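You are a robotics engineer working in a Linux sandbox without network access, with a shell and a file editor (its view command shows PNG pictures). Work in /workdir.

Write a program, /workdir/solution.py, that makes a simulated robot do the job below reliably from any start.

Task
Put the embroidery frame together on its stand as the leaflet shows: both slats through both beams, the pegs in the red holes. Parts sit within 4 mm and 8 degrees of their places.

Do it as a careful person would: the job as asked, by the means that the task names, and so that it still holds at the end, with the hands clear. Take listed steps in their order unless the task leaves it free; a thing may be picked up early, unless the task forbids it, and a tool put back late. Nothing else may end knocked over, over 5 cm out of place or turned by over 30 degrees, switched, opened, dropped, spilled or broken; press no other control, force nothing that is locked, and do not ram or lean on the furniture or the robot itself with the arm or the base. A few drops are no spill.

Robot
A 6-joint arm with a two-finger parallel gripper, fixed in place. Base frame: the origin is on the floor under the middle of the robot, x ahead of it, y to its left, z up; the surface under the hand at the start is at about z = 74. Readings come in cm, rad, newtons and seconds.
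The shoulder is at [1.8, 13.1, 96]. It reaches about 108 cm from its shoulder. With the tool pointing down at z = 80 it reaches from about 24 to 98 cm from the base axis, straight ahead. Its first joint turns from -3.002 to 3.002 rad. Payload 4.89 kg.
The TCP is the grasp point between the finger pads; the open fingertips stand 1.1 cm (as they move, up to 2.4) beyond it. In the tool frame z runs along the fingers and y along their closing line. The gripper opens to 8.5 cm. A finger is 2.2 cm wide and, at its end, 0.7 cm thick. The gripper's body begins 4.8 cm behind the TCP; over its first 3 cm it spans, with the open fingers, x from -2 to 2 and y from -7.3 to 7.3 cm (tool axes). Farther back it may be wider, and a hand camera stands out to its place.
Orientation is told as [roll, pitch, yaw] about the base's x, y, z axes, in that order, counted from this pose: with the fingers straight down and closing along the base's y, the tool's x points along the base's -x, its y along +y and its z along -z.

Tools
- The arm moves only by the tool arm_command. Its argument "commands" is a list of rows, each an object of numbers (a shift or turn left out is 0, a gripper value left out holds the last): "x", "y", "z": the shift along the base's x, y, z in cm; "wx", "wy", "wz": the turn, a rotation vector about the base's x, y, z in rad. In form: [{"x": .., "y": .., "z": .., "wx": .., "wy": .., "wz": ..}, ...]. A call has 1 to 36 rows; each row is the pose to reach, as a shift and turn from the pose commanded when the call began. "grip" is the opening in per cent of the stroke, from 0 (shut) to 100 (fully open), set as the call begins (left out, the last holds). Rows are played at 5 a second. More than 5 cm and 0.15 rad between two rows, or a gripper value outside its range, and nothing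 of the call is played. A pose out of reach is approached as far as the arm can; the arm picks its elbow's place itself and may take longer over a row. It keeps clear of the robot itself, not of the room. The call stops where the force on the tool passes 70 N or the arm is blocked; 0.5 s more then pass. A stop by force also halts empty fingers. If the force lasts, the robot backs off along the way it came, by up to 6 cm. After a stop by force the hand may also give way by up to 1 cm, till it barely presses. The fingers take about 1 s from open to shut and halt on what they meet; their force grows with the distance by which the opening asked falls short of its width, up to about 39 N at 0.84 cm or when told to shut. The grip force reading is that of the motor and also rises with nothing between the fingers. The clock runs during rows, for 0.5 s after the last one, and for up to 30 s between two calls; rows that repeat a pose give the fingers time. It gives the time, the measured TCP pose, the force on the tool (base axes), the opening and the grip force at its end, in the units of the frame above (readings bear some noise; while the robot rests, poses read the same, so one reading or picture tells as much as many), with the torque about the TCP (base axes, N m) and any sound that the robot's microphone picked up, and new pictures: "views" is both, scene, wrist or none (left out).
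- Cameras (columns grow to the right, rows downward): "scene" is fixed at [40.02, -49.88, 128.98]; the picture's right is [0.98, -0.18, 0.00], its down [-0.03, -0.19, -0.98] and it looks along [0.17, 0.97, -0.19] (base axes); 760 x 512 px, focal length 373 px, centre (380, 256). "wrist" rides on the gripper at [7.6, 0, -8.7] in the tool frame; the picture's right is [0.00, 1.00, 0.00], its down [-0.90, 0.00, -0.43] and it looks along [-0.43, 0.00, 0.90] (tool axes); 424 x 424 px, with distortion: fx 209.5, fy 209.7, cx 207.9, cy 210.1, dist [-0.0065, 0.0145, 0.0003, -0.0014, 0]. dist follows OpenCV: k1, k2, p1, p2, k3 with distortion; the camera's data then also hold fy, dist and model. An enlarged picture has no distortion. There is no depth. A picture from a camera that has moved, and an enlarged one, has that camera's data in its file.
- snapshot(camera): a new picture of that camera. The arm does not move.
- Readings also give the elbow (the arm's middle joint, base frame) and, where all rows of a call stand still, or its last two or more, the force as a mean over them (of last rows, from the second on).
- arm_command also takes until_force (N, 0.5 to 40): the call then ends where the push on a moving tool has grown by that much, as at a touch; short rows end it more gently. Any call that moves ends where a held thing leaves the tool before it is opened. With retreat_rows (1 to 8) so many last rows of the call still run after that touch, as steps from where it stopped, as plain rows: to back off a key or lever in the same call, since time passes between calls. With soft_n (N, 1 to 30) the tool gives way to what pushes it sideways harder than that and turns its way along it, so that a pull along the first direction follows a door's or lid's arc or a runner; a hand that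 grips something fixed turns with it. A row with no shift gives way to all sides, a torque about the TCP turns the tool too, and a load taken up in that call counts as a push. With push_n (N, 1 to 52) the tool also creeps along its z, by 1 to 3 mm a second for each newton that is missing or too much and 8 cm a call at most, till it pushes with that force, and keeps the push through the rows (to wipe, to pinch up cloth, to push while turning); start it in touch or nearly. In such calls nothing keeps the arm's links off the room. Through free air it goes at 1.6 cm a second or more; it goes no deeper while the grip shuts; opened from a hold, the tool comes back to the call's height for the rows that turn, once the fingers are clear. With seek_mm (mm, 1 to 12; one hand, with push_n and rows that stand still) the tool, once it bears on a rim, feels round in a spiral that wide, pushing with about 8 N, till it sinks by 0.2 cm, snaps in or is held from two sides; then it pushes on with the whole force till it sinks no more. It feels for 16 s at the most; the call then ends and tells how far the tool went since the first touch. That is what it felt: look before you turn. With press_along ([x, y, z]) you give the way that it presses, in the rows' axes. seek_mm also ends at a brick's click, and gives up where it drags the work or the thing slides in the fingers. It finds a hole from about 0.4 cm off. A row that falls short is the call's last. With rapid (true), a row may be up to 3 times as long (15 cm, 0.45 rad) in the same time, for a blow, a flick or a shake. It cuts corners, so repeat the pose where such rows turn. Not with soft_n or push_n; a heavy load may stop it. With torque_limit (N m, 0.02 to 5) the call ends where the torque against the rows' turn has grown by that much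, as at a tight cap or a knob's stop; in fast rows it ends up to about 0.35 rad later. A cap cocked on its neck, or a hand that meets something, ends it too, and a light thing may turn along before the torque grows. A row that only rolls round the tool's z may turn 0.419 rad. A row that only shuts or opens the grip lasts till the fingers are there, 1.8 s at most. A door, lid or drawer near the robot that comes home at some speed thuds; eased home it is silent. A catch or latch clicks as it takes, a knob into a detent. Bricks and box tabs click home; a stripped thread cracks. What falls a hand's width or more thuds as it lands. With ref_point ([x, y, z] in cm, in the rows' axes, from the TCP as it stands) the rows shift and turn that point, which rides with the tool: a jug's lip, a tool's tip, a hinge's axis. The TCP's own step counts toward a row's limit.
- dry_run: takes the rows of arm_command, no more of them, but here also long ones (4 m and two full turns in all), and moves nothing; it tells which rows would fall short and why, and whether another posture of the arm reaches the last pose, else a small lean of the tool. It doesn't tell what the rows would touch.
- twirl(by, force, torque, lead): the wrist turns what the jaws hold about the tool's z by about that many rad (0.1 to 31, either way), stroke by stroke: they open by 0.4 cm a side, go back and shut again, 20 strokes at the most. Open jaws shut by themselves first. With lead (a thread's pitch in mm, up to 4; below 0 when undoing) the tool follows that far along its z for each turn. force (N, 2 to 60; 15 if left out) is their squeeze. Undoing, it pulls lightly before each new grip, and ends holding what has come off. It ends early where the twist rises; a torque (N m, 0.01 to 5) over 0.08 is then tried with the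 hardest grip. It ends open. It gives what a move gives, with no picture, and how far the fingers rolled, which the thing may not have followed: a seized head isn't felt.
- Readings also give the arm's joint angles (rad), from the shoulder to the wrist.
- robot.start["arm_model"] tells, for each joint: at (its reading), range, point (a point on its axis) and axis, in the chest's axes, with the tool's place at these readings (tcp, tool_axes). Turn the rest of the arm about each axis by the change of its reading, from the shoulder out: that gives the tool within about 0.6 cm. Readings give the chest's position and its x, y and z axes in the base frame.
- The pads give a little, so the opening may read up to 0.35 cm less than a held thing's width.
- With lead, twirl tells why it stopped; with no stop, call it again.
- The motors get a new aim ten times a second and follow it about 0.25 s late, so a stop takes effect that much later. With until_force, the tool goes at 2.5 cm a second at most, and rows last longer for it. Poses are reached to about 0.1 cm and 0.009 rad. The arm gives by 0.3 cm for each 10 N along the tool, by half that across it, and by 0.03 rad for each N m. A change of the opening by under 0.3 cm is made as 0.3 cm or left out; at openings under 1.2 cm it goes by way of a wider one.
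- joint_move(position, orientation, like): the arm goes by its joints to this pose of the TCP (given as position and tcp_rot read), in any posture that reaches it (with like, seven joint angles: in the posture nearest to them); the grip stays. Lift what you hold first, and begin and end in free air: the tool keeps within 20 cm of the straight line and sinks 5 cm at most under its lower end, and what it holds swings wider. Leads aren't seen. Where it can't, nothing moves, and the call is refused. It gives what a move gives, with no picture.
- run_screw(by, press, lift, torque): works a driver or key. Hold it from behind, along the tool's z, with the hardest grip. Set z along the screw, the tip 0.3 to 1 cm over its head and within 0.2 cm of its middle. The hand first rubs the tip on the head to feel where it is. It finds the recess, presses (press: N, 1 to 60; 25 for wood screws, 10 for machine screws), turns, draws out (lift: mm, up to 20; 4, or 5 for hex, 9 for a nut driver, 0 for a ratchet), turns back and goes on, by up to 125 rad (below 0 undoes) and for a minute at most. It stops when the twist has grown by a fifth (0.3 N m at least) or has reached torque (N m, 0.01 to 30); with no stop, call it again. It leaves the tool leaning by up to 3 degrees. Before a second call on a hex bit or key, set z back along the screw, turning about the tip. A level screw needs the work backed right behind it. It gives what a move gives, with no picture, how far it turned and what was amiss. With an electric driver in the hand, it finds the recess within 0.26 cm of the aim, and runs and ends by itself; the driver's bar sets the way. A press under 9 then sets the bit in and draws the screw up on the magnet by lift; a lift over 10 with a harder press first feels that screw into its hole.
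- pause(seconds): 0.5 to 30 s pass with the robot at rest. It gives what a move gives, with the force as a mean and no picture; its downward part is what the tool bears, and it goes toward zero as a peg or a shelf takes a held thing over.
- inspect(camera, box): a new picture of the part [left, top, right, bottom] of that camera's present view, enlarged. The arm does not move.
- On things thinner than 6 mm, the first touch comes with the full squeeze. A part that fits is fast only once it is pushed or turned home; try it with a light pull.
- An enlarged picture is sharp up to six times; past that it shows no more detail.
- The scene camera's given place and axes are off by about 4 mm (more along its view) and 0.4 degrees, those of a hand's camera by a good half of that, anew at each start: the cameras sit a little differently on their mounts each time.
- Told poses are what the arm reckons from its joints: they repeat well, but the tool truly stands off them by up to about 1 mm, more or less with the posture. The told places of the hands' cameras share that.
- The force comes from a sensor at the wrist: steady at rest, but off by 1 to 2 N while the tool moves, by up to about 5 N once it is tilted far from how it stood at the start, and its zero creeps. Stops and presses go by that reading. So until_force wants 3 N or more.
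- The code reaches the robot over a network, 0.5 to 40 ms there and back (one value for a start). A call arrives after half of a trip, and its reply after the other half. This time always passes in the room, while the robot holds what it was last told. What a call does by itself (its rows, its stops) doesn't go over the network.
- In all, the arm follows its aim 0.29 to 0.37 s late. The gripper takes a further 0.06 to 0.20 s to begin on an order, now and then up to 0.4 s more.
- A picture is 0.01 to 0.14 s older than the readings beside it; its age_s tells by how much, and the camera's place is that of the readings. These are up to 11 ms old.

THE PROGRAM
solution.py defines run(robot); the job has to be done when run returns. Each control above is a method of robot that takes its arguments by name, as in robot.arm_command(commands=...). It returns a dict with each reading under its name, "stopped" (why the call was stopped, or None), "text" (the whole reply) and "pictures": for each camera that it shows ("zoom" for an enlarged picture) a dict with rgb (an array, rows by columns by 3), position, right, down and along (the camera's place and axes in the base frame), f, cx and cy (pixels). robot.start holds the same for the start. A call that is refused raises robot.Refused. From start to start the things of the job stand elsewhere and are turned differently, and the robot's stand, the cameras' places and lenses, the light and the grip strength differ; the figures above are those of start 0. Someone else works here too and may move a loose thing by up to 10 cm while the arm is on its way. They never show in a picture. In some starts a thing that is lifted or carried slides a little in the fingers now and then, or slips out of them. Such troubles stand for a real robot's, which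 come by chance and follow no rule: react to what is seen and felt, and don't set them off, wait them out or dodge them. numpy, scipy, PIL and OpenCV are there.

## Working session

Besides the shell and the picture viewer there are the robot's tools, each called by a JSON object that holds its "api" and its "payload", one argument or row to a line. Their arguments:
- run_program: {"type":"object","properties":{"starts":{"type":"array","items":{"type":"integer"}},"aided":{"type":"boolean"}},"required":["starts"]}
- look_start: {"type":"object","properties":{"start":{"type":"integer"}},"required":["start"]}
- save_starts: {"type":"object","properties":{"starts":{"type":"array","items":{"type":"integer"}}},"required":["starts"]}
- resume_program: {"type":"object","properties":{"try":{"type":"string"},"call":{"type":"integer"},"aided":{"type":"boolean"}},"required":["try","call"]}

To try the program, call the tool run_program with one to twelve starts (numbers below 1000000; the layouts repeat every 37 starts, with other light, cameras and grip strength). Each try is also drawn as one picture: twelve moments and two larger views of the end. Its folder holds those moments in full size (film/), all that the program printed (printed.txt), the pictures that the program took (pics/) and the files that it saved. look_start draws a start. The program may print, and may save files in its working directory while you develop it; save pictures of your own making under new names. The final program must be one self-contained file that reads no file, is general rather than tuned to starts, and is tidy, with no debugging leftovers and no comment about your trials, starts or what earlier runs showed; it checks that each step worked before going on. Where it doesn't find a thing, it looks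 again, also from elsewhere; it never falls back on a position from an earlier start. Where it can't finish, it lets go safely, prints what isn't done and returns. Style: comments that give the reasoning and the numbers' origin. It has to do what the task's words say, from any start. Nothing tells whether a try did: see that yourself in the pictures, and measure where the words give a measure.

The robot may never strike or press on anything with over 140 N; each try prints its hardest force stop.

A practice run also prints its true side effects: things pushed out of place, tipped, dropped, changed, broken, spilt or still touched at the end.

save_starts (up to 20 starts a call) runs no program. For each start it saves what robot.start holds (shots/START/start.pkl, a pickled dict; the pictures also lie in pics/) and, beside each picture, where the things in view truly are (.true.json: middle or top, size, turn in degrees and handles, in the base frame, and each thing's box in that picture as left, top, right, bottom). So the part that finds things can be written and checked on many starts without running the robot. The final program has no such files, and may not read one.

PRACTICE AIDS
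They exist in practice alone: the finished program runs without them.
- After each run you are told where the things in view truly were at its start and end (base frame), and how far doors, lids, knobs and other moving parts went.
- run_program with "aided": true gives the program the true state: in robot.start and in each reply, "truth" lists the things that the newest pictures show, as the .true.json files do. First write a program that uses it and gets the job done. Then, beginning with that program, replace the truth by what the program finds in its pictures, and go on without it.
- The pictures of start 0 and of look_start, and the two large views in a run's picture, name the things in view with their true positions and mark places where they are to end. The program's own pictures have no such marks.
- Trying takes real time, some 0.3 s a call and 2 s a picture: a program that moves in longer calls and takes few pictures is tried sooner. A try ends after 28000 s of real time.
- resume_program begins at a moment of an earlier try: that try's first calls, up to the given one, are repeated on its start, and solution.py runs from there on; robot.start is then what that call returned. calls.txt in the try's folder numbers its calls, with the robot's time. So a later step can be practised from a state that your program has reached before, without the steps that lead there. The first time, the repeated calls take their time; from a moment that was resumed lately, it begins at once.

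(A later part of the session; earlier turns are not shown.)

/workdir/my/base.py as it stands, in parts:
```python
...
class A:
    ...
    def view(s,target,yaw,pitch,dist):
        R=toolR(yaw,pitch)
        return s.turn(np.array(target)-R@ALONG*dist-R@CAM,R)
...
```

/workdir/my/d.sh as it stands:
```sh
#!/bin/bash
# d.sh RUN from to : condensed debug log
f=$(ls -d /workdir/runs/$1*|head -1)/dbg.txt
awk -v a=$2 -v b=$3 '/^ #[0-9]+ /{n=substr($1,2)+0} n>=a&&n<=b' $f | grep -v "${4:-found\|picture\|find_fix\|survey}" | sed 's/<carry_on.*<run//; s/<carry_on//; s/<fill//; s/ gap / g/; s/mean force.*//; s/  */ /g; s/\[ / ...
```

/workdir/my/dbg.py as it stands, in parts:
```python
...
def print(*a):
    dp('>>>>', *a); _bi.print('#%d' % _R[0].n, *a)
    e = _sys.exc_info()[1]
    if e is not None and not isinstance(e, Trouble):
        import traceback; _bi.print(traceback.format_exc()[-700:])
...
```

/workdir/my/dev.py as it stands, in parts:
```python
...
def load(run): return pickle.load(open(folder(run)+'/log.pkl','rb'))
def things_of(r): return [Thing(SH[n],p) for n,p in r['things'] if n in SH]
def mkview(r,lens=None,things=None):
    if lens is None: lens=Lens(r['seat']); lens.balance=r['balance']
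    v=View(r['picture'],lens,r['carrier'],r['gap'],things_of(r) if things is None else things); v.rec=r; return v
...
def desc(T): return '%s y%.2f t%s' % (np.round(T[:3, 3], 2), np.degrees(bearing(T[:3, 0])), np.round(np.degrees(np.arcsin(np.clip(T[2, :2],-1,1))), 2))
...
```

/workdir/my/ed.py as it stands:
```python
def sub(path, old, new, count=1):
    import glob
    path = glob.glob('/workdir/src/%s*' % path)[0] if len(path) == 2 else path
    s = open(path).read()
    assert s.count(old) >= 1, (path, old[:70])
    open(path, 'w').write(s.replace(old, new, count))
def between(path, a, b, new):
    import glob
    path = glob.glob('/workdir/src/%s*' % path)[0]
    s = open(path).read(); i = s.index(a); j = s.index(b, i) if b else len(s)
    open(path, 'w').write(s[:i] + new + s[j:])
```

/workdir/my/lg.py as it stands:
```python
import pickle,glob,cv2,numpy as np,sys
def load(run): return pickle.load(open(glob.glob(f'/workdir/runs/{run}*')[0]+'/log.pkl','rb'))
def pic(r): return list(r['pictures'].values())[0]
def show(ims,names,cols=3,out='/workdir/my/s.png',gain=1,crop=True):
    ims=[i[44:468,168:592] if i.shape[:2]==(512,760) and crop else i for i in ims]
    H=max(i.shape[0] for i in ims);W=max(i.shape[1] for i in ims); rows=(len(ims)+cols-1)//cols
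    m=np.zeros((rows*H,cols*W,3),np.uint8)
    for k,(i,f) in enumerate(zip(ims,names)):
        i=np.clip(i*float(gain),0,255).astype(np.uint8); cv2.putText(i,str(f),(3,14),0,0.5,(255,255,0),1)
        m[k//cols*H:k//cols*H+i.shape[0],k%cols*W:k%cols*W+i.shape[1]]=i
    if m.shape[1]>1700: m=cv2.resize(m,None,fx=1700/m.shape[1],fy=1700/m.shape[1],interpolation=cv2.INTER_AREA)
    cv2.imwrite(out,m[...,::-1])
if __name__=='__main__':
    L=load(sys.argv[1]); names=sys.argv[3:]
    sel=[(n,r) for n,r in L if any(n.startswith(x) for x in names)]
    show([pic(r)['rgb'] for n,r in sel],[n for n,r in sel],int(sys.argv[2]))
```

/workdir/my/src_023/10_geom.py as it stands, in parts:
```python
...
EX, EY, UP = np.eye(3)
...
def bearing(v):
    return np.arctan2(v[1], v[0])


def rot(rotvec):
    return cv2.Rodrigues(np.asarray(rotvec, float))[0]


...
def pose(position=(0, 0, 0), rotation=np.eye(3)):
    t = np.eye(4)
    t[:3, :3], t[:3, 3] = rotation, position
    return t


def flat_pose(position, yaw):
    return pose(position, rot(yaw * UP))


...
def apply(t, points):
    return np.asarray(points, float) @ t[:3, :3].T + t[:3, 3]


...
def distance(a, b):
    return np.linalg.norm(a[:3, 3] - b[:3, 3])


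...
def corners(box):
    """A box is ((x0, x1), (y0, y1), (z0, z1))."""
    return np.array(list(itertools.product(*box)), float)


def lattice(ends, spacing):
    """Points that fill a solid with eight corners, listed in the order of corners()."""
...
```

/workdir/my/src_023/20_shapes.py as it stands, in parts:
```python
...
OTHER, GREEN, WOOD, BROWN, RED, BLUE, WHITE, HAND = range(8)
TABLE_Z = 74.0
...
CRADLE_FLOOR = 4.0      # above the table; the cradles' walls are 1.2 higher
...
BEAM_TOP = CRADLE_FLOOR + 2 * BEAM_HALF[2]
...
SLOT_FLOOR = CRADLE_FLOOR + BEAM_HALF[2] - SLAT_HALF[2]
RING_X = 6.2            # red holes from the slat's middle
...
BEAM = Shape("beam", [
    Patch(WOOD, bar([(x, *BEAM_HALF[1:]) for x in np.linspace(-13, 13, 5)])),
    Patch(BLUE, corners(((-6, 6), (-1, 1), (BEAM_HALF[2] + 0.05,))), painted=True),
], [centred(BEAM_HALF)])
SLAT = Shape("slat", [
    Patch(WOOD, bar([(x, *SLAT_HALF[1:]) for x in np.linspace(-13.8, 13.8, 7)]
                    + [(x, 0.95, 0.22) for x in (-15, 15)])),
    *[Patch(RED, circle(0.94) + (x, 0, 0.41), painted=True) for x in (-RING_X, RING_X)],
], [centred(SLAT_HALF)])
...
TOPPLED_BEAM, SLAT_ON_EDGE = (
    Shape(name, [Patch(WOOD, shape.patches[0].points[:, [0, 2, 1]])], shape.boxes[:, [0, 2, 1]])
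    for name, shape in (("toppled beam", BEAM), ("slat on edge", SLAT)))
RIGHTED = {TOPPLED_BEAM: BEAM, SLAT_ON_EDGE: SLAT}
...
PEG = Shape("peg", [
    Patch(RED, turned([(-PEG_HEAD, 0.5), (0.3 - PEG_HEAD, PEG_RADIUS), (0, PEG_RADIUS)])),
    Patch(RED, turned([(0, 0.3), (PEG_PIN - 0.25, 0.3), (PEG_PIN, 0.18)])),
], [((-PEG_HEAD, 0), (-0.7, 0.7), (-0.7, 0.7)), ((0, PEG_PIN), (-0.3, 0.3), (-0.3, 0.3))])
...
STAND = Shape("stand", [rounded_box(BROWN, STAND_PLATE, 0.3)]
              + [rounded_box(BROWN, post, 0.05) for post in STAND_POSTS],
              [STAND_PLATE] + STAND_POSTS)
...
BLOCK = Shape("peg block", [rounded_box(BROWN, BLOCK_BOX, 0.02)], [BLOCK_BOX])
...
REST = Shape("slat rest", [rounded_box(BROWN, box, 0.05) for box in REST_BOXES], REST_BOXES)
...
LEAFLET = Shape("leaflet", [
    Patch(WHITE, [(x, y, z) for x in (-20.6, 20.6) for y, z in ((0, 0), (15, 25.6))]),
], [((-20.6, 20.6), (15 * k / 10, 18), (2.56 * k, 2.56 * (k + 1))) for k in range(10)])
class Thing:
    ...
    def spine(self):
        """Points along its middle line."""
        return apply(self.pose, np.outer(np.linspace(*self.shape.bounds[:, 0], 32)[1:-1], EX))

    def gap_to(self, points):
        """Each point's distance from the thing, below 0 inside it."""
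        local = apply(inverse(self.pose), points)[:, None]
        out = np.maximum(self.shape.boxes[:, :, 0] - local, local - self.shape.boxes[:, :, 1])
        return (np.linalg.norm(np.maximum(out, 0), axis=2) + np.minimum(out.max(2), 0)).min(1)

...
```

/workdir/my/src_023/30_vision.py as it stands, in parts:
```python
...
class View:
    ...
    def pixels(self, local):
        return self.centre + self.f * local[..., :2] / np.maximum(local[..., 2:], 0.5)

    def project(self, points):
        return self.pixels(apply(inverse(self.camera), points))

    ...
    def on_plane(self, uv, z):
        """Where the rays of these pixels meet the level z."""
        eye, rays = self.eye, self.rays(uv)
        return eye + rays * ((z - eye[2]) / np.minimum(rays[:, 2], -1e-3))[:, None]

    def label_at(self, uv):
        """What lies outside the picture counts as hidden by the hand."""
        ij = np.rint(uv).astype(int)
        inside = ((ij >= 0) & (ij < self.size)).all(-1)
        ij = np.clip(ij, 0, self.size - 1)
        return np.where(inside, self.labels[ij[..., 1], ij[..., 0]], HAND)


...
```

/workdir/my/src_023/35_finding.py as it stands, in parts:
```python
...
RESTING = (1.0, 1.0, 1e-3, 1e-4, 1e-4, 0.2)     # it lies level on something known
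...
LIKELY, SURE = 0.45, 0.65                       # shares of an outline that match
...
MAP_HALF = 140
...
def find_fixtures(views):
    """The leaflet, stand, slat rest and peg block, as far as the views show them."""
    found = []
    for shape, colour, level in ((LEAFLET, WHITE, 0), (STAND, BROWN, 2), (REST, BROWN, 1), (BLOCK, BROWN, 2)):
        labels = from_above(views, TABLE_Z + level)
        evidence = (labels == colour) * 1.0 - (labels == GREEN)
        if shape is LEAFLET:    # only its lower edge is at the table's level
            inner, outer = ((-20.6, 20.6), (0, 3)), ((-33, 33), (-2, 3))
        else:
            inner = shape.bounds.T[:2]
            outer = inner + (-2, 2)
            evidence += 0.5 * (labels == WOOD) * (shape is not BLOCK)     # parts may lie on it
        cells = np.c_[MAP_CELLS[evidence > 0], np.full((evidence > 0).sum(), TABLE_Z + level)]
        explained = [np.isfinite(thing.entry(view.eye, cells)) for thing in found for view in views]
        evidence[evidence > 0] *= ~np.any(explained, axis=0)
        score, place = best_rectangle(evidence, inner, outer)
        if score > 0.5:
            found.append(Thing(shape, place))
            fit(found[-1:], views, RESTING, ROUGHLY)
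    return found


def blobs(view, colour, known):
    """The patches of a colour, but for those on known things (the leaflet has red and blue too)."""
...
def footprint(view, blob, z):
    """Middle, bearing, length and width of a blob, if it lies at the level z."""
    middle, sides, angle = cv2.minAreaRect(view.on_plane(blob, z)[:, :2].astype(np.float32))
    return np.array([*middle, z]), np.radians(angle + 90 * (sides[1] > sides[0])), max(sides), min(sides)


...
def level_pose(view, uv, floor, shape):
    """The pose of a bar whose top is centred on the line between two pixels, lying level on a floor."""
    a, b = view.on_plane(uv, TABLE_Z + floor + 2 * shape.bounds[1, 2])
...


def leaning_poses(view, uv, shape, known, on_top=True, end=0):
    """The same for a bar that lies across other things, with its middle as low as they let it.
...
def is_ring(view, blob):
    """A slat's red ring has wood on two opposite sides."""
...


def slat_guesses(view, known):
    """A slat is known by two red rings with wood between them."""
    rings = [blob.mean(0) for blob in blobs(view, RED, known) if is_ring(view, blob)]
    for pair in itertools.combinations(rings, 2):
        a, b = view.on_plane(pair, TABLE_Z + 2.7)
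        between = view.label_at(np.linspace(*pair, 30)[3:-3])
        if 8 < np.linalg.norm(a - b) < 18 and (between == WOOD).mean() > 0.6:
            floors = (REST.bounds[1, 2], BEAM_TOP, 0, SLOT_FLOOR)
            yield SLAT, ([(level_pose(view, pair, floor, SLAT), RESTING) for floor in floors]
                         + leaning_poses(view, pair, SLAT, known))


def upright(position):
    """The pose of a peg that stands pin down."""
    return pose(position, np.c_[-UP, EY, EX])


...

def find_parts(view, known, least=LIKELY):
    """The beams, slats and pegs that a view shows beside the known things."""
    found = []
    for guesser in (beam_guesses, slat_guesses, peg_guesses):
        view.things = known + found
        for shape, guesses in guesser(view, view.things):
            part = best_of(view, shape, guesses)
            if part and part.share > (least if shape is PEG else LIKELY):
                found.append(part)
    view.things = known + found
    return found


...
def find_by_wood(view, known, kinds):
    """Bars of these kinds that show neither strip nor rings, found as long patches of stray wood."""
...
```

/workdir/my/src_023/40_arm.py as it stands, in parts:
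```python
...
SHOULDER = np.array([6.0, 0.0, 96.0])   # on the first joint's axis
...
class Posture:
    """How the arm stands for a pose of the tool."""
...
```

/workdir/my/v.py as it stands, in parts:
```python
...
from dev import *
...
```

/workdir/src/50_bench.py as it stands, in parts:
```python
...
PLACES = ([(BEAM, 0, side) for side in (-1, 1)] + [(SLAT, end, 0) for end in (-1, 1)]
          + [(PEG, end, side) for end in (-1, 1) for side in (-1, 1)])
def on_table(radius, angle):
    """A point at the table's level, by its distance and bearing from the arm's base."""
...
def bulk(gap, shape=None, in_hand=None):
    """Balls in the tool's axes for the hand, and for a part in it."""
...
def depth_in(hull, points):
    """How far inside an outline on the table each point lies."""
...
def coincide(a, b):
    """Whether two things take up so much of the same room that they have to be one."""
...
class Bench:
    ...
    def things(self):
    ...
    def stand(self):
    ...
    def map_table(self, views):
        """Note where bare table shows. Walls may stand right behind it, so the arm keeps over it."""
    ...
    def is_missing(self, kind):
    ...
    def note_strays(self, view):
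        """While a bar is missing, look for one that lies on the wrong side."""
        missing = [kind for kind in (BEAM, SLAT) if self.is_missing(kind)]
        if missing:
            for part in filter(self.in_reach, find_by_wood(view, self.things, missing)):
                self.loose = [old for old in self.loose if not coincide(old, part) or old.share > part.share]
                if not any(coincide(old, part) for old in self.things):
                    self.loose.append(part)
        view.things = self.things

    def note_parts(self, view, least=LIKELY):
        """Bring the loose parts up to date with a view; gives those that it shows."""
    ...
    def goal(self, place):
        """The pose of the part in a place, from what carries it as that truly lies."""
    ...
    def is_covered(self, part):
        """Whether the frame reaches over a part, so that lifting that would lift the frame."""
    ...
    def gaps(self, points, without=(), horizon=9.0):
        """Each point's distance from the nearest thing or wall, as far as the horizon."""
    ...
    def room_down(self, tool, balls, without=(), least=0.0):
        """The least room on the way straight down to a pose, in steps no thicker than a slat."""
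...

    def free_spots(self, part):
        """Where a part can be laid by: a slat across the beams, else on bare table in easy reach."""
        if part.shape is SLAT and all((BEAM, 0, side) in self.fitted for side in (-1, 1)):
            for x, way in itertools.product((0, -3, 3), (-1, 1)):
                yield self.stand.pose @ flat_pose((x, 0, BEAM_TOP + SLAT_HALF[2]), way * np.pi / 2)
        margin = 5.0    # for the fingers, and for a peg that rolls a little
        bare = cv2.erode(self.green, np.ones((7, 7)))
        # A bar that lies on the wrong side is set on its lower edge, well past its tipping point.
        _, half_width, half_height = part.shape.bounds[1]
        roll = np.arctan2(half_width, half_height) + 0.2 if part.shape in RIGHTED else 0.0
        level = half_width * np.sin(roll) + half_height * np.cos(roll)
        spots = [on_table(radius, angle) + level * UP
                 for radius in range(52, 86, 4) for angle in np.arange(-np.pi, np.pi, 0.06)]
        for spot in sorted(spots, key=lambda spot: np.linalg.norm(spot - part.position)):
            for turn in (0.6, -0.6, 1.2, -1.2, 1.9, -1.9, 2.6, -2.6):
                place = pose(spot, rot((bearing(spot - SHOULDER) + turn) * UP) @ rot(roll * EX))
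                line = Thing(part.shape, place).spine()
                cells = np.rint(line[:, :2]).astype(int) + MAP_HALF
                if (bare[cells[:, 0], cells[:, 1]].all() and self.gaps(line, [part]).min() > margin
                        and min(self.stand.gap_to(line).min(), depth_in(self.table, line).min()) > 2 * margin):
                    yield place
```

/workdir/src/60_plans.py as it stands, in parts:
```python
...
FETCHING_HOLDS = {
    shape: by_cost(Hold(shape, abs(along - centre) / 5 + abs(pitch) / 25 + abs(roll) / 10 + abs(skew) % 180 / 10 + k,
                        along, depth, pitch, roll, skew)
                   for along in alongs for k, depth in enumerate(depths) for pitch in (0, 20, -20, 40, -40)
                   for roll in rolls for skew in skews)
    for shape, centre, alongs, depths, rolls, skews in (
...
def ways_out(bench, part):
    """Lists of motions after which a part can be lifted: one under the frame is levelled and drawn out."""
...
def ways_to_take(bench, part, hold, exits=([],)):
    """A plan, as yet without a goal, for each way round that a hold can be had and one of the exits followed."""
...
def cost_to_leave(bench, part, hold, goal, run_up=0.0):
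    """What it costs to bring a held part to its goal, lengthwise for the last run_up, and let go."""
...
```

```bash
cd /workdir && my/d.sh 024_start61 165 232 'picture\|find_fix\|travel<\|fit review beam\|check_frame stand' 260 | head -70
```

```text
 #165 t397 take<advance r19 [63.71, 19.67, 76.83] g4.16 F[-0.2, -0.3, 0.4] 
 fit measure slat q0.99 [72.74 28.14 75.3 ] y43.30 t[0. 0] moved [-0.04 -0.02 0 ] [0. 0 -0.02]
 #167 t398 close_on<take<advance r2 [63.71, 19.68, 76.78] g2.59 F[0.7, -0.4, 1.5] 
 in hand off [-0.03 -0.03 -0.01] [-0.11 0.17 0.07]
== GREMLIN drops slat [78.52 40.11 85.35] y121.57 t[-0.29 -0.06]
>>>> Looking again, for the slat was dropped on purpose.
 found peg [32.08 62.53 74.7 ] y-81.59 t[0. 0] q0.91 | loose spppp
 found peg [25.1 62.34 74.7 ] y-38.14 t[0. 0] q0.93; peg [32.03 62.48 74.7 ] y-81.45 t[0. 0] q0.90; peg [36.89 74.3 74.7 ] y-138.15 t[0. 0] q0.77; peg [43.59 84.33 74.7 ] y-29.30 t[0. 0] q0.75 | loose spppp
 found peg [25.2 62.36 74.7 ] y-37.24 t[0. 0] q0.68; peg [32.09 62.44 74.7 ] y-82.75 t[0. 0] q0.83; peg [37.01 74.33 74.7 ] y-138.93 t[0. 0] q0.78; peg [43.63 84.44 74.7 ] y-23.96 t[0. 0] q0.68 | loose spppp
 found peg [25.13 62.36 74.7 ] y-39.74 t[0. 0] q0.87; peg [32.09 62.52 74.7 ] y-85.07 t[0. 0] q0.82; peg [36.96 74.46 74.7 ] y-140.04 t[0. 0] q0.81 | loose spppp
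 found | loose spppp
 fit review slat q0.93 [50.13 47.02 79.57] y134.61 t[-0.31 1.59] moved [0. -0.1 0.02] [1.59 0.3 -0.32]
 fit review slat q0.94 [50.13 47.02 79.55] y134.57 t[0 0] moved [0 -0.11 0 ] [0. 0 -0.35]
 fit review slat q0.02 [61.98 58.73 79.21] y137.69 t[3.03 0.01] moved [-0.03 -0.57 -0.34] [0.08 -3.03 2.77]
 found | loose spppp
 fit look_closely slat q0.03 [85.14 33.67 74.4 ] y-39.26 t[0. 0] moved [0. 1.01 0 ] [0. 0 -0.07]
 fit look_closely slat q0.01 [85.13 33.66 74.4 ] y-39.41 t[0. 0] moved [0 -0.01 0 ] [0. 0 -0.15]
 found | loose spppp
 fit look_closely slat q0.02 [85.15 33.69 74.4 ] y-39.45 t[0. 0] moved [0 0.03 0 ] [0 0 -0.04]
 fit look_closely slat q0.01 [85.21 33.76 74.4 ] y-38.73 t[0. 0] moved [0. 0.1 0 ] [0 0 0.73]
 found | loose pppps
 fit look_closely slat on edge q0.54 [76.82 43.4 79.51] y128.95 t[2.71 -1.84] moved [-0.65 0.46 0.03] [-1.05 6.6 -1.55]
 fit look_closely slat on edge q0.48 [78.6 42.76 76.95] y128.71 t[2.18 2. ] moved [-1.74 -0.91 -2.51] [3.84 0.53 -0.24]
 found | loose pppps
 fit look_closely slat on edge q0.62 [79.24 42.06 77.44] y128.79 t[-0.44 1.17] moved [-0.93 -0.04 0.52] [-0.83 2.62 0.01]
 fit look_closely slat on edge q0.98 [80.41 40.62 76.74] y128.81 t[2.31 1.86] moved [-1.85 -0.02 -0.71] [0.69 -2.75 0.09]
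>>>> Looking again, for no slat is to be had.
 found | loose pppps
 found peg [25.08 62.41 74.7 ] y-38.26 t[0. 0] q0.77; peg [32. 62.54 74.7 ] y-84.91 t[0. 0] q0.85; peg [36.98 74.5 74.7 ] y-141.61 t[0. 0] q0.95; peg [43.37 84.12 74.7 ] y-33.45 t[0. 0] q0.65 | loose pppps
 found peg [25.05 62.39 74.7 ] y-36.93 t[0. 0] q0.79; peg [32.01 62.51 74.7 ] y-80.77 t[0. 0] q0.80; peg [86.56 33.74 75.6 ] y-35.12 t[0 0] q0.92; peg [36.88 74.43 74.7 ] y-139.94 t[0. 0] q0.94 | loose ppppp
 found peg [25.09 62.35 74.7 ] y-38.14 t[0 0] q0.89; peg [32.08 62.52 74.7 ] y-81.84 t[0. 0] q0.80; peg [36.96 74.47 74.7 ] y-140.11 t[0. 0] q0.81; peg [40.75 85.55 74.7 ] y161.98 t[0. 0] q0.53 | loose ppppp
 found peg [32.1 62.54 74.7 ] y-81.78 t[0. 0] q0.81; peg [25.04 62.4 74.7 ] y-38.13 t[0 0] q0.72; peg [36.83 74.49 74.7 ] y-141.93 t[0. 0] q0.70; peg [40.91 85.73 74.7 ] y149.32 t[0. 0] q0.55 | loose ppppp
 found | loose pppp
 fit review slat q0.93 [50.11 46.98 79.56] y134.64 t[-0.18 -0.7 ] moved [-0.02 -0.1 0.01] [-0.7 0.19 -0.33]
 fit review slat q0.94 [50.11 46.97 79.55] y134.63 t[0 0] moved [-0.02 -0.1 0 ] [0 0 -0.34]
 fit review slat q0.00 [61.51 58.34 79.55] y134.97 t[0. 0] moved [0. 0 0.] [0. 0 0.]
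 found | loose pppps
 fit look_closely slat on edge q0.95 [80.39 40.65 76.71] y-51.21 t[-2.31 -2.33] moved [0.05 0.36 -0.32] [-1.58 2.47 1.63]
 fit look_closely slat on edge q0.96 [80.37 40.67 76.7 ] y-51.31 t[-2.14 -2.43] moved [-0.03 0 -0.01] [-0.1 -0.17 -0.11]
>>>> Looking again, for no slat is to be had.
```

```bash
cd /workdir/my && grep "picture" ../runs/024_start59/dbg.txt | awk '{n=substr($1,2)+0} n>183 && n<215 {print $1,$3}' | tr '\n' ' '; python v.py 024_start59 3 raw 184 186 188 190 192 194 2>&1 | tail -3; cp s.png s1.png; grep "picture" ../runs/024_start61/dbg.txt | awk '{n=substr($1,2)+0} n>183 && n<232 {print $1,$3}' | tr '\n' ' '
```

```text
#184 look<check_frame<carry_on #186 look<check_frame<carry_on #188 look<scan<seek #190 look<scan<seek #192 look<scan<look_closely #194 look<look_closely<seek #196 look<look_closely<seek #198 look<scan<look_closely #200 look<scan<seek #202 look<scan<look_closely #204 look<look_closely<seek #206 look<look_closely<seek #208 look<scan<look_closely #210 look<look_closely<seek #212 look<look_closely<seek #214 look<scan<look_closely #185 look<check_frame<carry_on #187 look<scan<look_closely #189 look<look_closely<advance #191 look<look_closely<advance #193 look<scan<look_closely #195 look<look_closely<advance #197 look<look_closely<advance #199 look<scan<look_closely #201 look<look_closely<advance #203 look<look_closely<advance #205 look<scan<look_closely #207 look<look_closely<advance #209 look<look_closely<advance #211 survey<carry_on<run #213 survey<carry_on<run #215 survey<carry_on<run #217 survey<carry_on<run #219 survey<carry_on<run #221 survey<carry_on<run #223 look<check_frame<carry_on #225 look<check_frame<carry_on #227 look<scan<look_closely #229 look<look_closely<advance #231 look<look_closely<advance 
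```

View /workdir/my/s1.png

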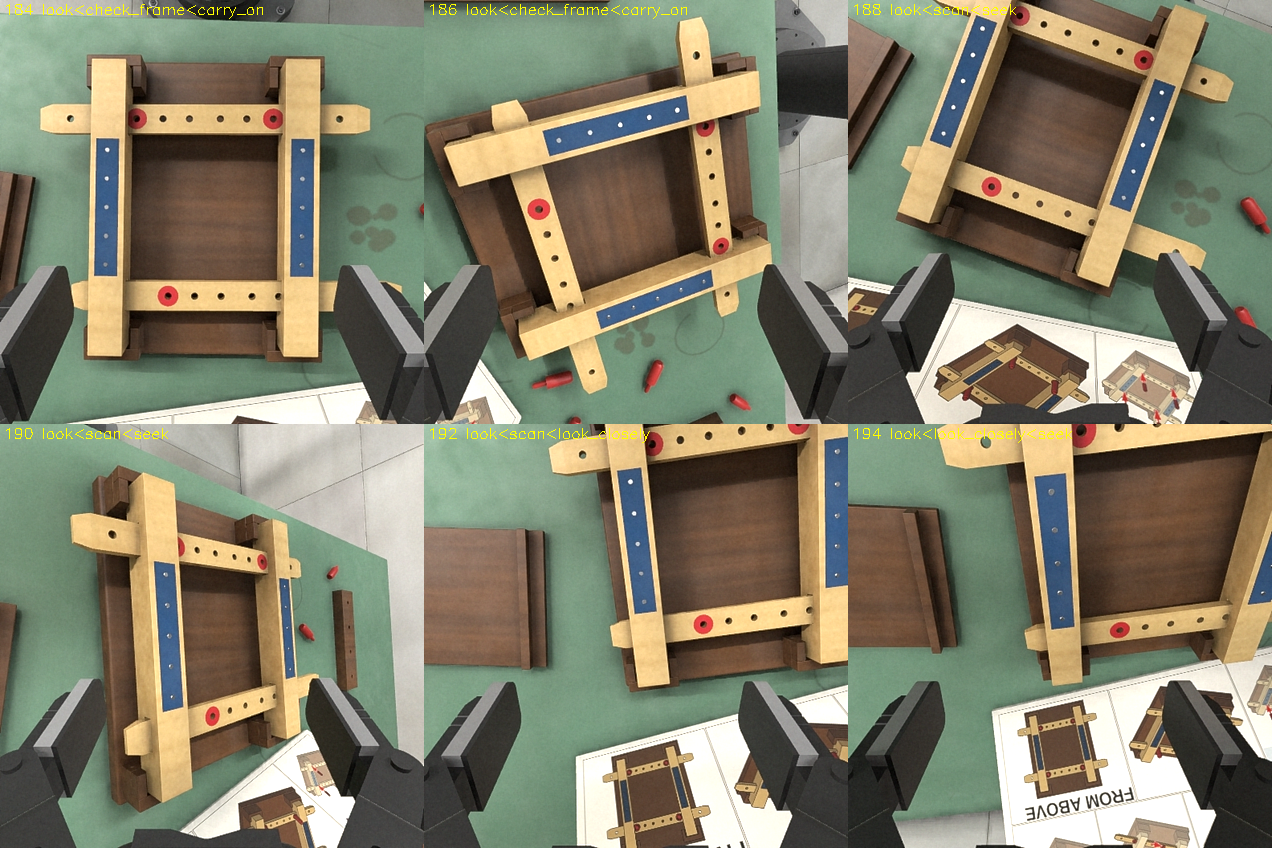

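```bash
cd /workdir/my && cat >> dev.py <<'E'
def bench_at(run,n):
    """the bench as the log knew it at picture n"""
    log=load(run); b=Bench(); b.map_table([mkview(r) for r in log if r['where'].startswith('survey') and r['n']<=n][-12:])
    r=[r for r in log if r['n']<=n][-1]
    for t in things_of(r):
        t.share=0.9; t.slack=RESTING
        if t.shape in (STAND,REST,BLOCK,LEAFLET): b.fixtures.append(t); continue
        pl=[p for p in PLACES if p[0] is t.shape and p not in b.fitted and distance(b.goal(p),t.pose)<0.35]
        if pl: b.fitted[pl[0]]=t
        else: b.loose.append(t)
    return b
E
cat > t19.py <<'E'
from dev import *
b=bench_at('024_start61',231); print([(t.shape.name,desc(t.pose)) for t in b.things])
p=[t for t in b.loose if t.shape is SLAT_ON_EDGE][0]
print(b.is_covered(p), ways_out(b,p))
for h in FETCHING_HOLDS[p.shape][:12]:
    tool=p.pose@h.tool; print(h.along,np.round(h.tool[:3,2],1),'%.1f'%Posture(tool).spare,'%.2f'%b.room_down(tool,bulk(h.span+1.6),[p]),[w.cost for w in ways_to_take(b,p,h)])
sp=list(itertools.islice(b.free_spots(p),300)); print(len(sp))
h=FETCHING_HOLDS[p.shape][0]
print([round(cost_to_leave(b,p,h,s),1) for s in sp[:30]])
E
python t19.py; python v.py 024_start61 3 raw 227 229 231
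```

```text
[('leaflet', '[67.3  74.99 74.  ] y-44.72 t[-0. -0.]'), ('stand', '[55.84 52.68 74.  ] y44.91 t[ 0. -0.]'), ('slat rest', '[80.45 29.27 74.  ] y140.59 t[0. 0.]'), ('peg block', '[31.68 76.63 74.  ] y44.81 t[-0. -0.]'), ('beam', '[61.73 46.65 79.55] y44.98 t[ 0. -0.]'), ('beam', '[49.8  58.6  79.55] y44.71 t[ 0. -0.]'), ('slat', '[50.11 46.97 79.55] y134.63 t[-0. -0.]'), ('peg', '[36.86 74.63 74.7 ] y-141.28 t[0. 0.]'), ('peg', '[43.28 84.4  74.7 ] y-29.64 t[ 0. -0.]'), ('peg', '[25.   62.53 74.7 ] y-38.29 t[0. 0.]'), ('peg', '[32.14 62.5  74.7 ] y-82.33 t[ 0. -0.]'), ('slat on edge', '[80.39 40.65 76.71] y-51.21 t[-2.31 -2.33]')]
False [[]]
0 [ 0.  0. -1.] 6.3 0.91 [0.0]
0 [ 0.  0. -1.] 6.3 0.91 [0.0]
0 [ 0.3  0.  -0.9] 7.7 0.94 [0.8]
0 [-0.3  0.  -0.9] 4.1 1.01 [0.8]
0 [-0.3  0.  -0.9] 4.1 1.01 [0.8]
0 [ 0.3 -0.  -0.9] 7.7 0.94 [0.8]
0 [ 0.   0.2 -1. ] 11.0 0.59 [np.float64(1.640409879197227)]
0 [ 0.   0.2 -1. ] 11.0 0.59 [np.float64(1.640409879197227)]
0 [ 0.  -0.2 -1. ] 1.4 -1.00 []
0 [ 0.  -0.2 -1. ] 1.4 -1.00 []
-5 [ 0.  0. -1.] 7.1 2.55 [1.0]
-5 [ 0.  0. -1.] 7.1 2.55 [1.0]
0
[]
```

View /workdir/my/s.png

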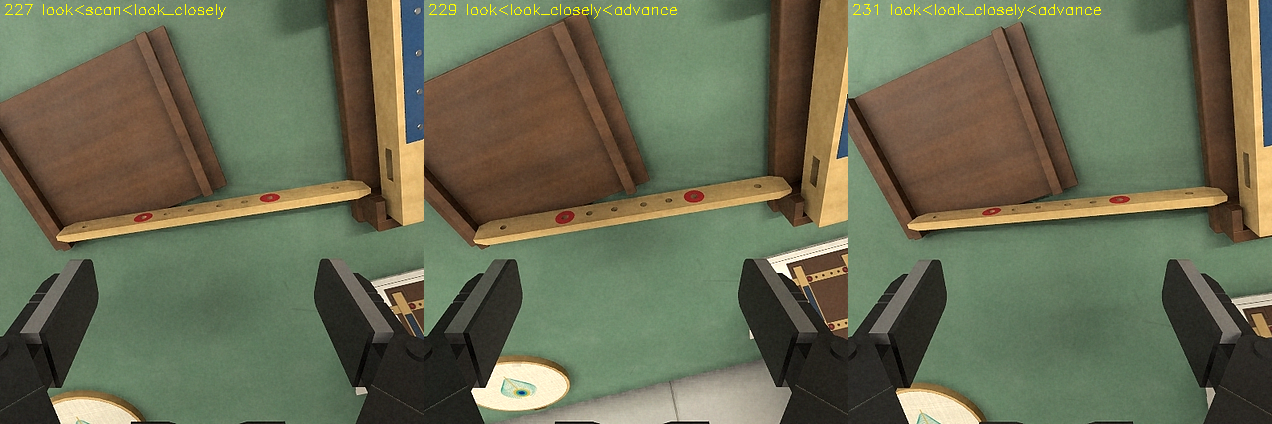

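```bash
cd /workdir && cat > /tmp/e6.py <<'E'
import sys; sys.path.insert(0,'my')
from ed import *
between('50','    def free_spots(',None,'''    def free_spots(self, part):
        """Where a part can be laid by: a slat across the beams, else on bare table in easy reach."""
        # A bar that lies on the wrong side is set on its lower edge, well past its tipping point.
        _, half_width, half_height = part.shape.bounds[1]
        roll = np.arctan2(half_width, half_height) + 0.2 if part.shape in RIGHTED else 0.0
        lying = pose((half_width * np.sin(roll) + half_height * np.cos(roll)) * UP, rot(roll * EX))
        if part.kind is SLAT and all((BEAM, 0, side) in self.fitted for side in (-1, 1)):
            for x, way in itertools.product((0, -3, 3), (-1, 1)):
                yield self.stand.pose @ flat_pose((x, 0, BEAM_TOP), way * np.pi / 2) @ lying
        spots = sorted((on_table(radius, angle) for radius in range(52, 86, 4) for angle in np.arange(-np.pi, np.pi, 0.06)),
                       key=lambda spot: np.linalg.norm(spot - part.position))
        # The margin is for the fingers, and for a peg that rolls a little; on a crowded table less has to do.
        for margin in (5, 3):
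            bare = cv2.erode(self.green, np.ones((margin + 2, margin + 2)))
            for spot, turn in itertools.product(spots, (0.6, -0.6, 1.2, -1.2, 1.9, -1.9, 2.6, -2.6)):
                place = flat_pose(spot, bearing(spot - SHOULDER) + turn) @ lying
                line = Thing(part.shape, place).spine()
                cells = np.rint(line[:, :2]).astype(int) + MAP_HALF
                if (bare[cells[:, 0], cells[:, 1]].all() and self.gaps(line, [part]).min() > margin
                        and min(self.stand.gap_to(line).min(), depth_in(self.table, line).min()) > 2 * margin):
                    yield place


''')
between('35','def slat_guesses(','def upright(','''def slat_poses(view, rings, known):
    """How a slat may lie whose rings show at these two pixels."""
    floors = (REST.bounds[1, 2], BEAM_TOP, 0, SLOT_FLOOR)
    return [(level_pose(view, rings, floor, SLAT), RESTING) for floor in floors] + leaning_poses(view, rings, SLAT, known)


def slat_guesses(view, known):
    """A slat is known by two red rings with wood between them."""
    rings = [blob.mean(0) for blob in blobs(view, RED, known) if is_ring(view, blob)]
    for pair in itertools.combinations(rings, 2):
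        a, b = view.on_plane(pair, TABLE_Z + 2.7)
        between = view.label_at(np.linspace(*pair, 30)[3:-3])
        if 8 < np.linalg.norm(a - b) < 18 and (between == WOOD).mean() > 0.6:
            yield SLAT, slat_poses(view, pair, known)


def lone_ring_guesses(view, known):
    """If a beam hides one of its rings, that lies to one side of the other, the way the wood runs."""
    strip = lattice(corners(((-8, 8), (-0.9, 0.9), (0, 0))), 0.9)
    for blob in blobs(view, RED, known):
        if is_ring(view, blob):
            ring = footprint(view, blob, TABLE_Z + CRADLE_FLOOR)[0]
            place = max((flat_pose(ring, yaw) for yaw in np.radians(np.arange(0, 180, 2))),
                        key=lambda place: (view.label_at(view.project(apply(place, strip))) == WOOD).sum())
            pairs = [view.project([ring, apply(place, 2 * side * RING_X * EX)]) for side in (-1, 1)]
            yield SLAT, [guess for pair in pairs for guess in slat_poses(view, pair, known)]


''')
between('35','def find_parts(','    found = []\n    for guesser','''def find_parts(view, known, least=LIKELY, guessers=(beam_guesses, slat_guesses, peg_guesses)):
    """The beams, slats and pegs that a view shows beside the known things."""
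''')
sub('35','for guesser in (beam_guesses, slat_guesses, peg_guesses):','for guesser in guessers:')
between('50','        """While a bar is missing, look for one','        view.things = self.things\n\n    def note_parts','''        """While a bar is missing, look for one that is partly hidden or lies on the wrong side."""
        missing = [kind for kind in (BEAM, SLAT) if self.is_missing(kind)]
        if missing:
            found = find_parts(view, self.things, guessers=[lone_ring_guesses] * (SLAT in missing))
            for part in filter(self.in_reach, found + find_by_wood(view, self.things + found, missing)):
                self.loose = [old for old in self.loose if not coincide(old, part) or old.share > part.share]
                if not any(coincide(old, part) for old in self.things):
                    self.loose.append(part)
''')
E
python /tmp/e6.py; cd my; python t19.py | tail -2; cat > t20.py <<'E'
from dev import *
import time
run=sys.argv[1]; b=bench_at(run,int(sys.argv[2]))
for r in load(run):
    if r['n'] in map(int,sys.argv[2:]):
        b.loose=[t for t in b.loose if t.shape is PEG]; v=mkview(r,things=b.things); t0=time.time(); b.note_parts(v); b.note_strays(v)
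        print(r['n'],r['where'][:12],'; '.join('%s %s q%.2f'%(t.shape.name,desc(t.pose),t.share) for t in b.loose if t.shape is not PEG),'%.1fs'%(time.time()-t0))
E
python t20.py 024_start59 184 172 174 176 178 180 182 186 188 190 192 194 196 198 200 202
```

```text
22
[0.0, 0.0, 0.0, 0.0, 0.0, np.float64(0.6), 0.0, 0.0, 0.0, 0.0, 0.0, 0.0, 0.0, 0.0, 0.0, 0.0, 0.0, 0.0, 0.0, 0.0, np.float64(inf), 0.0]
172 survey<carry slat [53.74 55.74 79.55] y137.00 t[ 0. -0.] q0.91 1.0s
174 survey<carry slat [53.8  55.69 79.55] y136.95 t[-0. -0.] q0.83 0.7s
176 survey<carry slat [53.85 55.75 79.55] y137.04 t[ 0. -0.] q0.83 0.8s
178 survey<carry slat [53.85 55.88 79.55] y137.24 t[ 0. -0.] q0.84 1.0s
180 survey<carry  0.2s
182 survey<carry  0.0s
184 look<check_f slat [53.89 55.94 79.55] y136.74 t[ 0. -0.] q0.98 0.8s
186 look<check_f slat [53.85 55.93 79.55] y136.96 t[-0.  0.] q1.00 1.2s
188 look<scan<se slat [53.9  55.93 79.55] y136.93 t[ 0. -0.] q0.99 0.8s
190 look<scan<se slat [53.89 55.9  79.55] y136.91 t[-0.  0.] q0.96 0.7s
192 look<scan<lo slat [53.89 55.87 79.55] y136.91 t[ 0. -0.] q0.98 0.7s
194 look<look_cl slat [53.87 55.84 79.55] y136.93 t[0. 0.] q0.98 0.7s
196 look<look_cl slat [53.91 55.88 79.55] y136.87 t[ 0. -0.] q0.99 0.9s
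198 look<scan<lo slat [53.91 55.92 79.55] y136.87 t[-0. -0.] q0.98 0.9s
200 look<scan<se slat [53.87 55.92 79.55] y136.85 t[-0. -0.] q0.98 0.8s
202 look<scan<lo slat [53.9  55.92 79.55] y136.88 t[-0. -0.] q0.93 1.0s
```

```bash
cd /workdir && my/d.sh 024_start66 345 430 'picture\|find_fix\|travel<look\|fit review beam\|found\|survey' 200 | cut -c1-170 | head -95
```

```text
 fit look_closely peg q0.98 [49.53 70.99 74.7 ] y120.68 t[0. 0] moved [-0.03 0.04 0 ] [0 0 -0.41]
== take peg at [49.53 70.99 74.7 ] y120.68 t[0. 0] cost 4.0 along -2.0 fingers [0.68 0 -0.73] g3.0 goal [77.63 54.49 79.95] y-43.76 t[-90. 0]
 #346 t795 travel<take<advance r27 [51.0, 68.55, 86.03] g8.50 F[-0.9, -0.7, 0.2] 
 fit measure peg q1.00 [49.46 70.95 74.7 ] y120.64 t[0. 0] moved [0. 0.09 0 ] [0. 0 -0.03]
 #348 t800 take<advance r20 [51.02, 68.49, 76.66] g3.08 F[-0.9, -1.0, 0.0] 
 fit measure peg q0.87 [49.59 70.9 74.7 ] y119.85 t[0. 0] moved [-0.11 -0.09 0 ] [0. 0 -0.8]
 #350 t801 close_on<take<advance r2 [50.92, 68.49, 76.68] g1.40 F[-0.5, -0.9, -0.3] 
 in hand off [-0.18 -0.1 0 ] [-0.21 0.2 -0.88]
 #351 t807 rise<travel<set_peg r23 [50.93, 68.45, 87.15] g1.40 F[-0.7, -0.7, -0.1] 
 #352 t812 travel<set_peg<advance r24 [75.94, 55.55, 88.82] g1.40 F[-0.1, 1.7, 0.6] 
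 #353 t815 bring<set_peg<advance r9 [75.94, 55.51, 85.19] g1.40 F[-0.1, 1.7, 0.6] 
 fit measure peg q1.00 [77.64 54.49 82.43] y-98.97 t[-89.81 0.18] moved [0.01 0.04 0 ] [0. 0 0.23]
 #355 t816 bring<set_peg<advance r2 [75.95, 55.51, 84.82] g1.40 F[0.2, 1.4, 0.8] 
 #356 t819 bring<set_peg<advance r15 [75.95, 55.53, 83.14] g1.40 F[0.3, 1.7, 0.6] 
== GREMLIN drops peg [77.65 54.51 80.37] y-116.32 t[-89.82 0.18]
 #357 t821 bring<set_peg<advance r2 [75.95, 55.52, 83.14] g3.36 F[0.0, 1.8, 0.9] 
 #358 t823 bring<set_peg<advance r2 [75.95, 55.52, 83.14] g1.36 F[0.1, 1.9, 1.0] 
>>>> Looking again, for the peg was dropped on purpose.
 #359 t824 let_go r2 [75.95, 55.52, 83.15] g2.97 F[0.3, 1.7, 1.0] 
 #360 t826 rise<let_go r7 [75.96, 55.48, 86.02] g2.97 F[0.0, 1.6, 0.5] 
 fit check_frame stand q0.27 [65.42 50.76 74. ] y-46.60 t[0 0] moved [0. -0.05 0 ] [0 0 0.28]
>>>> Looking again, for the stand is not where it was.
 fit check_frame stand q0.80 [67.52 53.43 74. ] y43.47 t[0 0] moved [0.05 0.09 0 ] [0. 0 -0.05]
 fit check_frame stand q0.86 [67.45 53.39 74. ] y43.48 t[0 0] moved [-0.08 0.01 0 ] [0. 0 0.02]
 fit review slat q0.84 [61.7 48.11 79.8 ] y133.38 t[-0.67 -1.54] moved [0.12 -0.15 0.25] [-1.54 0.67 0.09]
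 fit review slat q0.87 [73.28 58.88 79.78] y133.17 t[-0.87 1.04] moved [0.05 0.23 0.23] [1.04 0.87 -0.13]
 fit check_frame stand q0.84 [67.47 53.36 74. ] y43.52 t[0 0] moved [-0.01 -0.03 0 ] [0. 0 0.04]
 fit review slat q0.84 [61.7 48.1 79.83] y133.48 t[0.35 -2.19] moved [0.13 -0.17 0.28] [-2.19 -0.35 -0.03]
 fit review slat q0.89 [73.32 58.95 79.61] y133.69 t[-0.08 0.62] moved [0.09 0.13 0.06] [0.62 0.08 0.19]
 fit review slat q0.89 [73.34 58.97 79.55] y133.72 t[0 0] moved [0.09 0.11 0 ] [0. 0 0.23]
>>>> Looking again, for a slat does not sit in its place.
 fit check_frame stand q0.85 [67.49 53.37 74. ] y43.47 t[0 0] moved [-0.03 -0.02 0 ] [0 0 -0.08]
 fit check_frame stand q0.86 [67.44 53.38 74. ] y43.46 t[0 0] moved [-0.03 0.04 0 ] [0 0 0]
 fit review slat q0.91 [61.69 48.09 79.68] y133.41 t[-0.72 -1.69] moved [0.12 -0.17 0.13] [-1.69 0.72 -0.08]
 fit review slat q0.88 [73.3 58.93 79.6 ] y133.51 t[-0.37 0.15] moved [0.06 0.14 0.05] [0.15 0.37 0.01]
 fit review slat q0.87 [73.32 58.95 79.55] y133.70 t[0 0] moved [0.06 0.12 0 ] [0. 0 0.2]
 fit look_closely slat q0.98 [61.74 48.09 79.53] y133.55 t[0.08 -2.82] moved [-0.03 -0.01 -0.31] [-0.63 0.27 0.09]
 fit look_closely slat q0.99 [61.72 48.11 79.42] y133.50 t[0.01 -1.57] moved [0.03 0 -0.1 ] [1.25 0.07 -0.05]
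== take slat at [61.72 48.11 79.42] y-46.50 t[-0.01 1.57] cost 2.2 along -12.4 fingers [0. 0 -1.] g3.6 goal [61.65 47.89 79.55] y-46.50 t[0. 0]
 #411 t920 travel<take<advance r16 [53.13, 57.08, 85.61] g8.50 F[0.7, 0.0, 0.5] 
 fit measure slat q0.91 [61.63 48.15 79.42] y-46.55 t[-0.01 1.57] moved [-0.09 -0.04 0 ] [0 0 -0.05]
 #413 t924 take<advance r11 [53.1, 57.19, 80.89] g3.64 F[0.4, 0.6, 0.3] 
 fit measure slat q0.96 [61.6 48.19 79.42] y-46.59 t[-0.01 1.57] moved [-0.05 0 0. ] [0 0 -0.04]
 #415 t926 close_on<take<advance r2 [53.09, 57.18, 80.9] g2.59 F[-0.2, -0.2, 0.4] 
 #416 t926 bring<take<advance r2 [53.06, 56.99, 80.99] g2.59 F[0.9, 0.9, 0.2] 
 fit measure slat q0.93 [61.64 47.95 79.66] y-46.71 t[0.22 0.6 ] moved [0.09 -0.03 0.18] [-1.08 -0.41 -0.34]
 in hand off [0.07 0 0.18] [-1.23 -0.22 -0.03]
 #418 t928 bring<thread_slat<advance r2 [53.08, 57.0, 81.0] g2.59 F[0.6, 0.4, 0.6] 
 fit measure slat q0.91 [61.66 47.95 79.68] y-46.68 t[0.25 -0.53] moved [0 0 0.01] [-0.78 -0.03 0.03]
 #420 t929 bring<thread_slat<advance r2 [53.07, 57.0, 80.98] g2.59 F[0.5, 0.3, 0.5] 
 #421 t930 release<advance r2 [53.07, 57.0, 80.99] g3.57 F[0.1, 0.3, 0.6] 
 fit check_frame stand q0.87 [67.51 53.39 74. ] y43.52 t[0 0] moved [0.06 -0.04 0 ] [0 0 0.06]
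 fit check_frame stand q0.87 [67.47 53.36 74. ] y43.44 t[0 0] moved [-0.05 0.01 0 ] [0 0 -0.08]
 fit review slat q0.91 [61.74 47.89 79.74] y133.31 t[-0.9 -1.31] moved [-0.02 -0.07 0.19] [-1.31 0.9 -0.02]
 fit review slat q0.88 [73.32 58.92 79.62] y133.27 t[-0.64 0.33] moved [0.07 0.14 0.07] [0.33 0.64 -0.08]
 fit review slat q0.87 [73.35 58.94 79.55] y133.59 t[0 0] moved [0.06 0.11 0 ] [0. 0 0.24]
 fit check_frame stand q0.84 [67.48 53.33 74. ] y43.44 t[0 0] moved [-0.01 -0.03 0 ] [0 0 -0.01]
 fit review slat q0.90 [61.75 47.88 79.74] y133.31 t[-0.72 -2.55] moved [-0.02 -0.06 0.19] [-2.55 0.72 -0.01]
 fit review slat q0.88 [73.34 58.93 79.58] y133.42 t[-0.29 0.13] moved [0.08 0.13 0.03] [0.13 0.29 0.08]
 fit review slat q0.89 [73.36 58.93 79.55] y133.57 t[0 0] moved [0.07 0.11 0 ] [0. 0 0.23]
>>>> Looking again, for a slat does not sit in its place.
```

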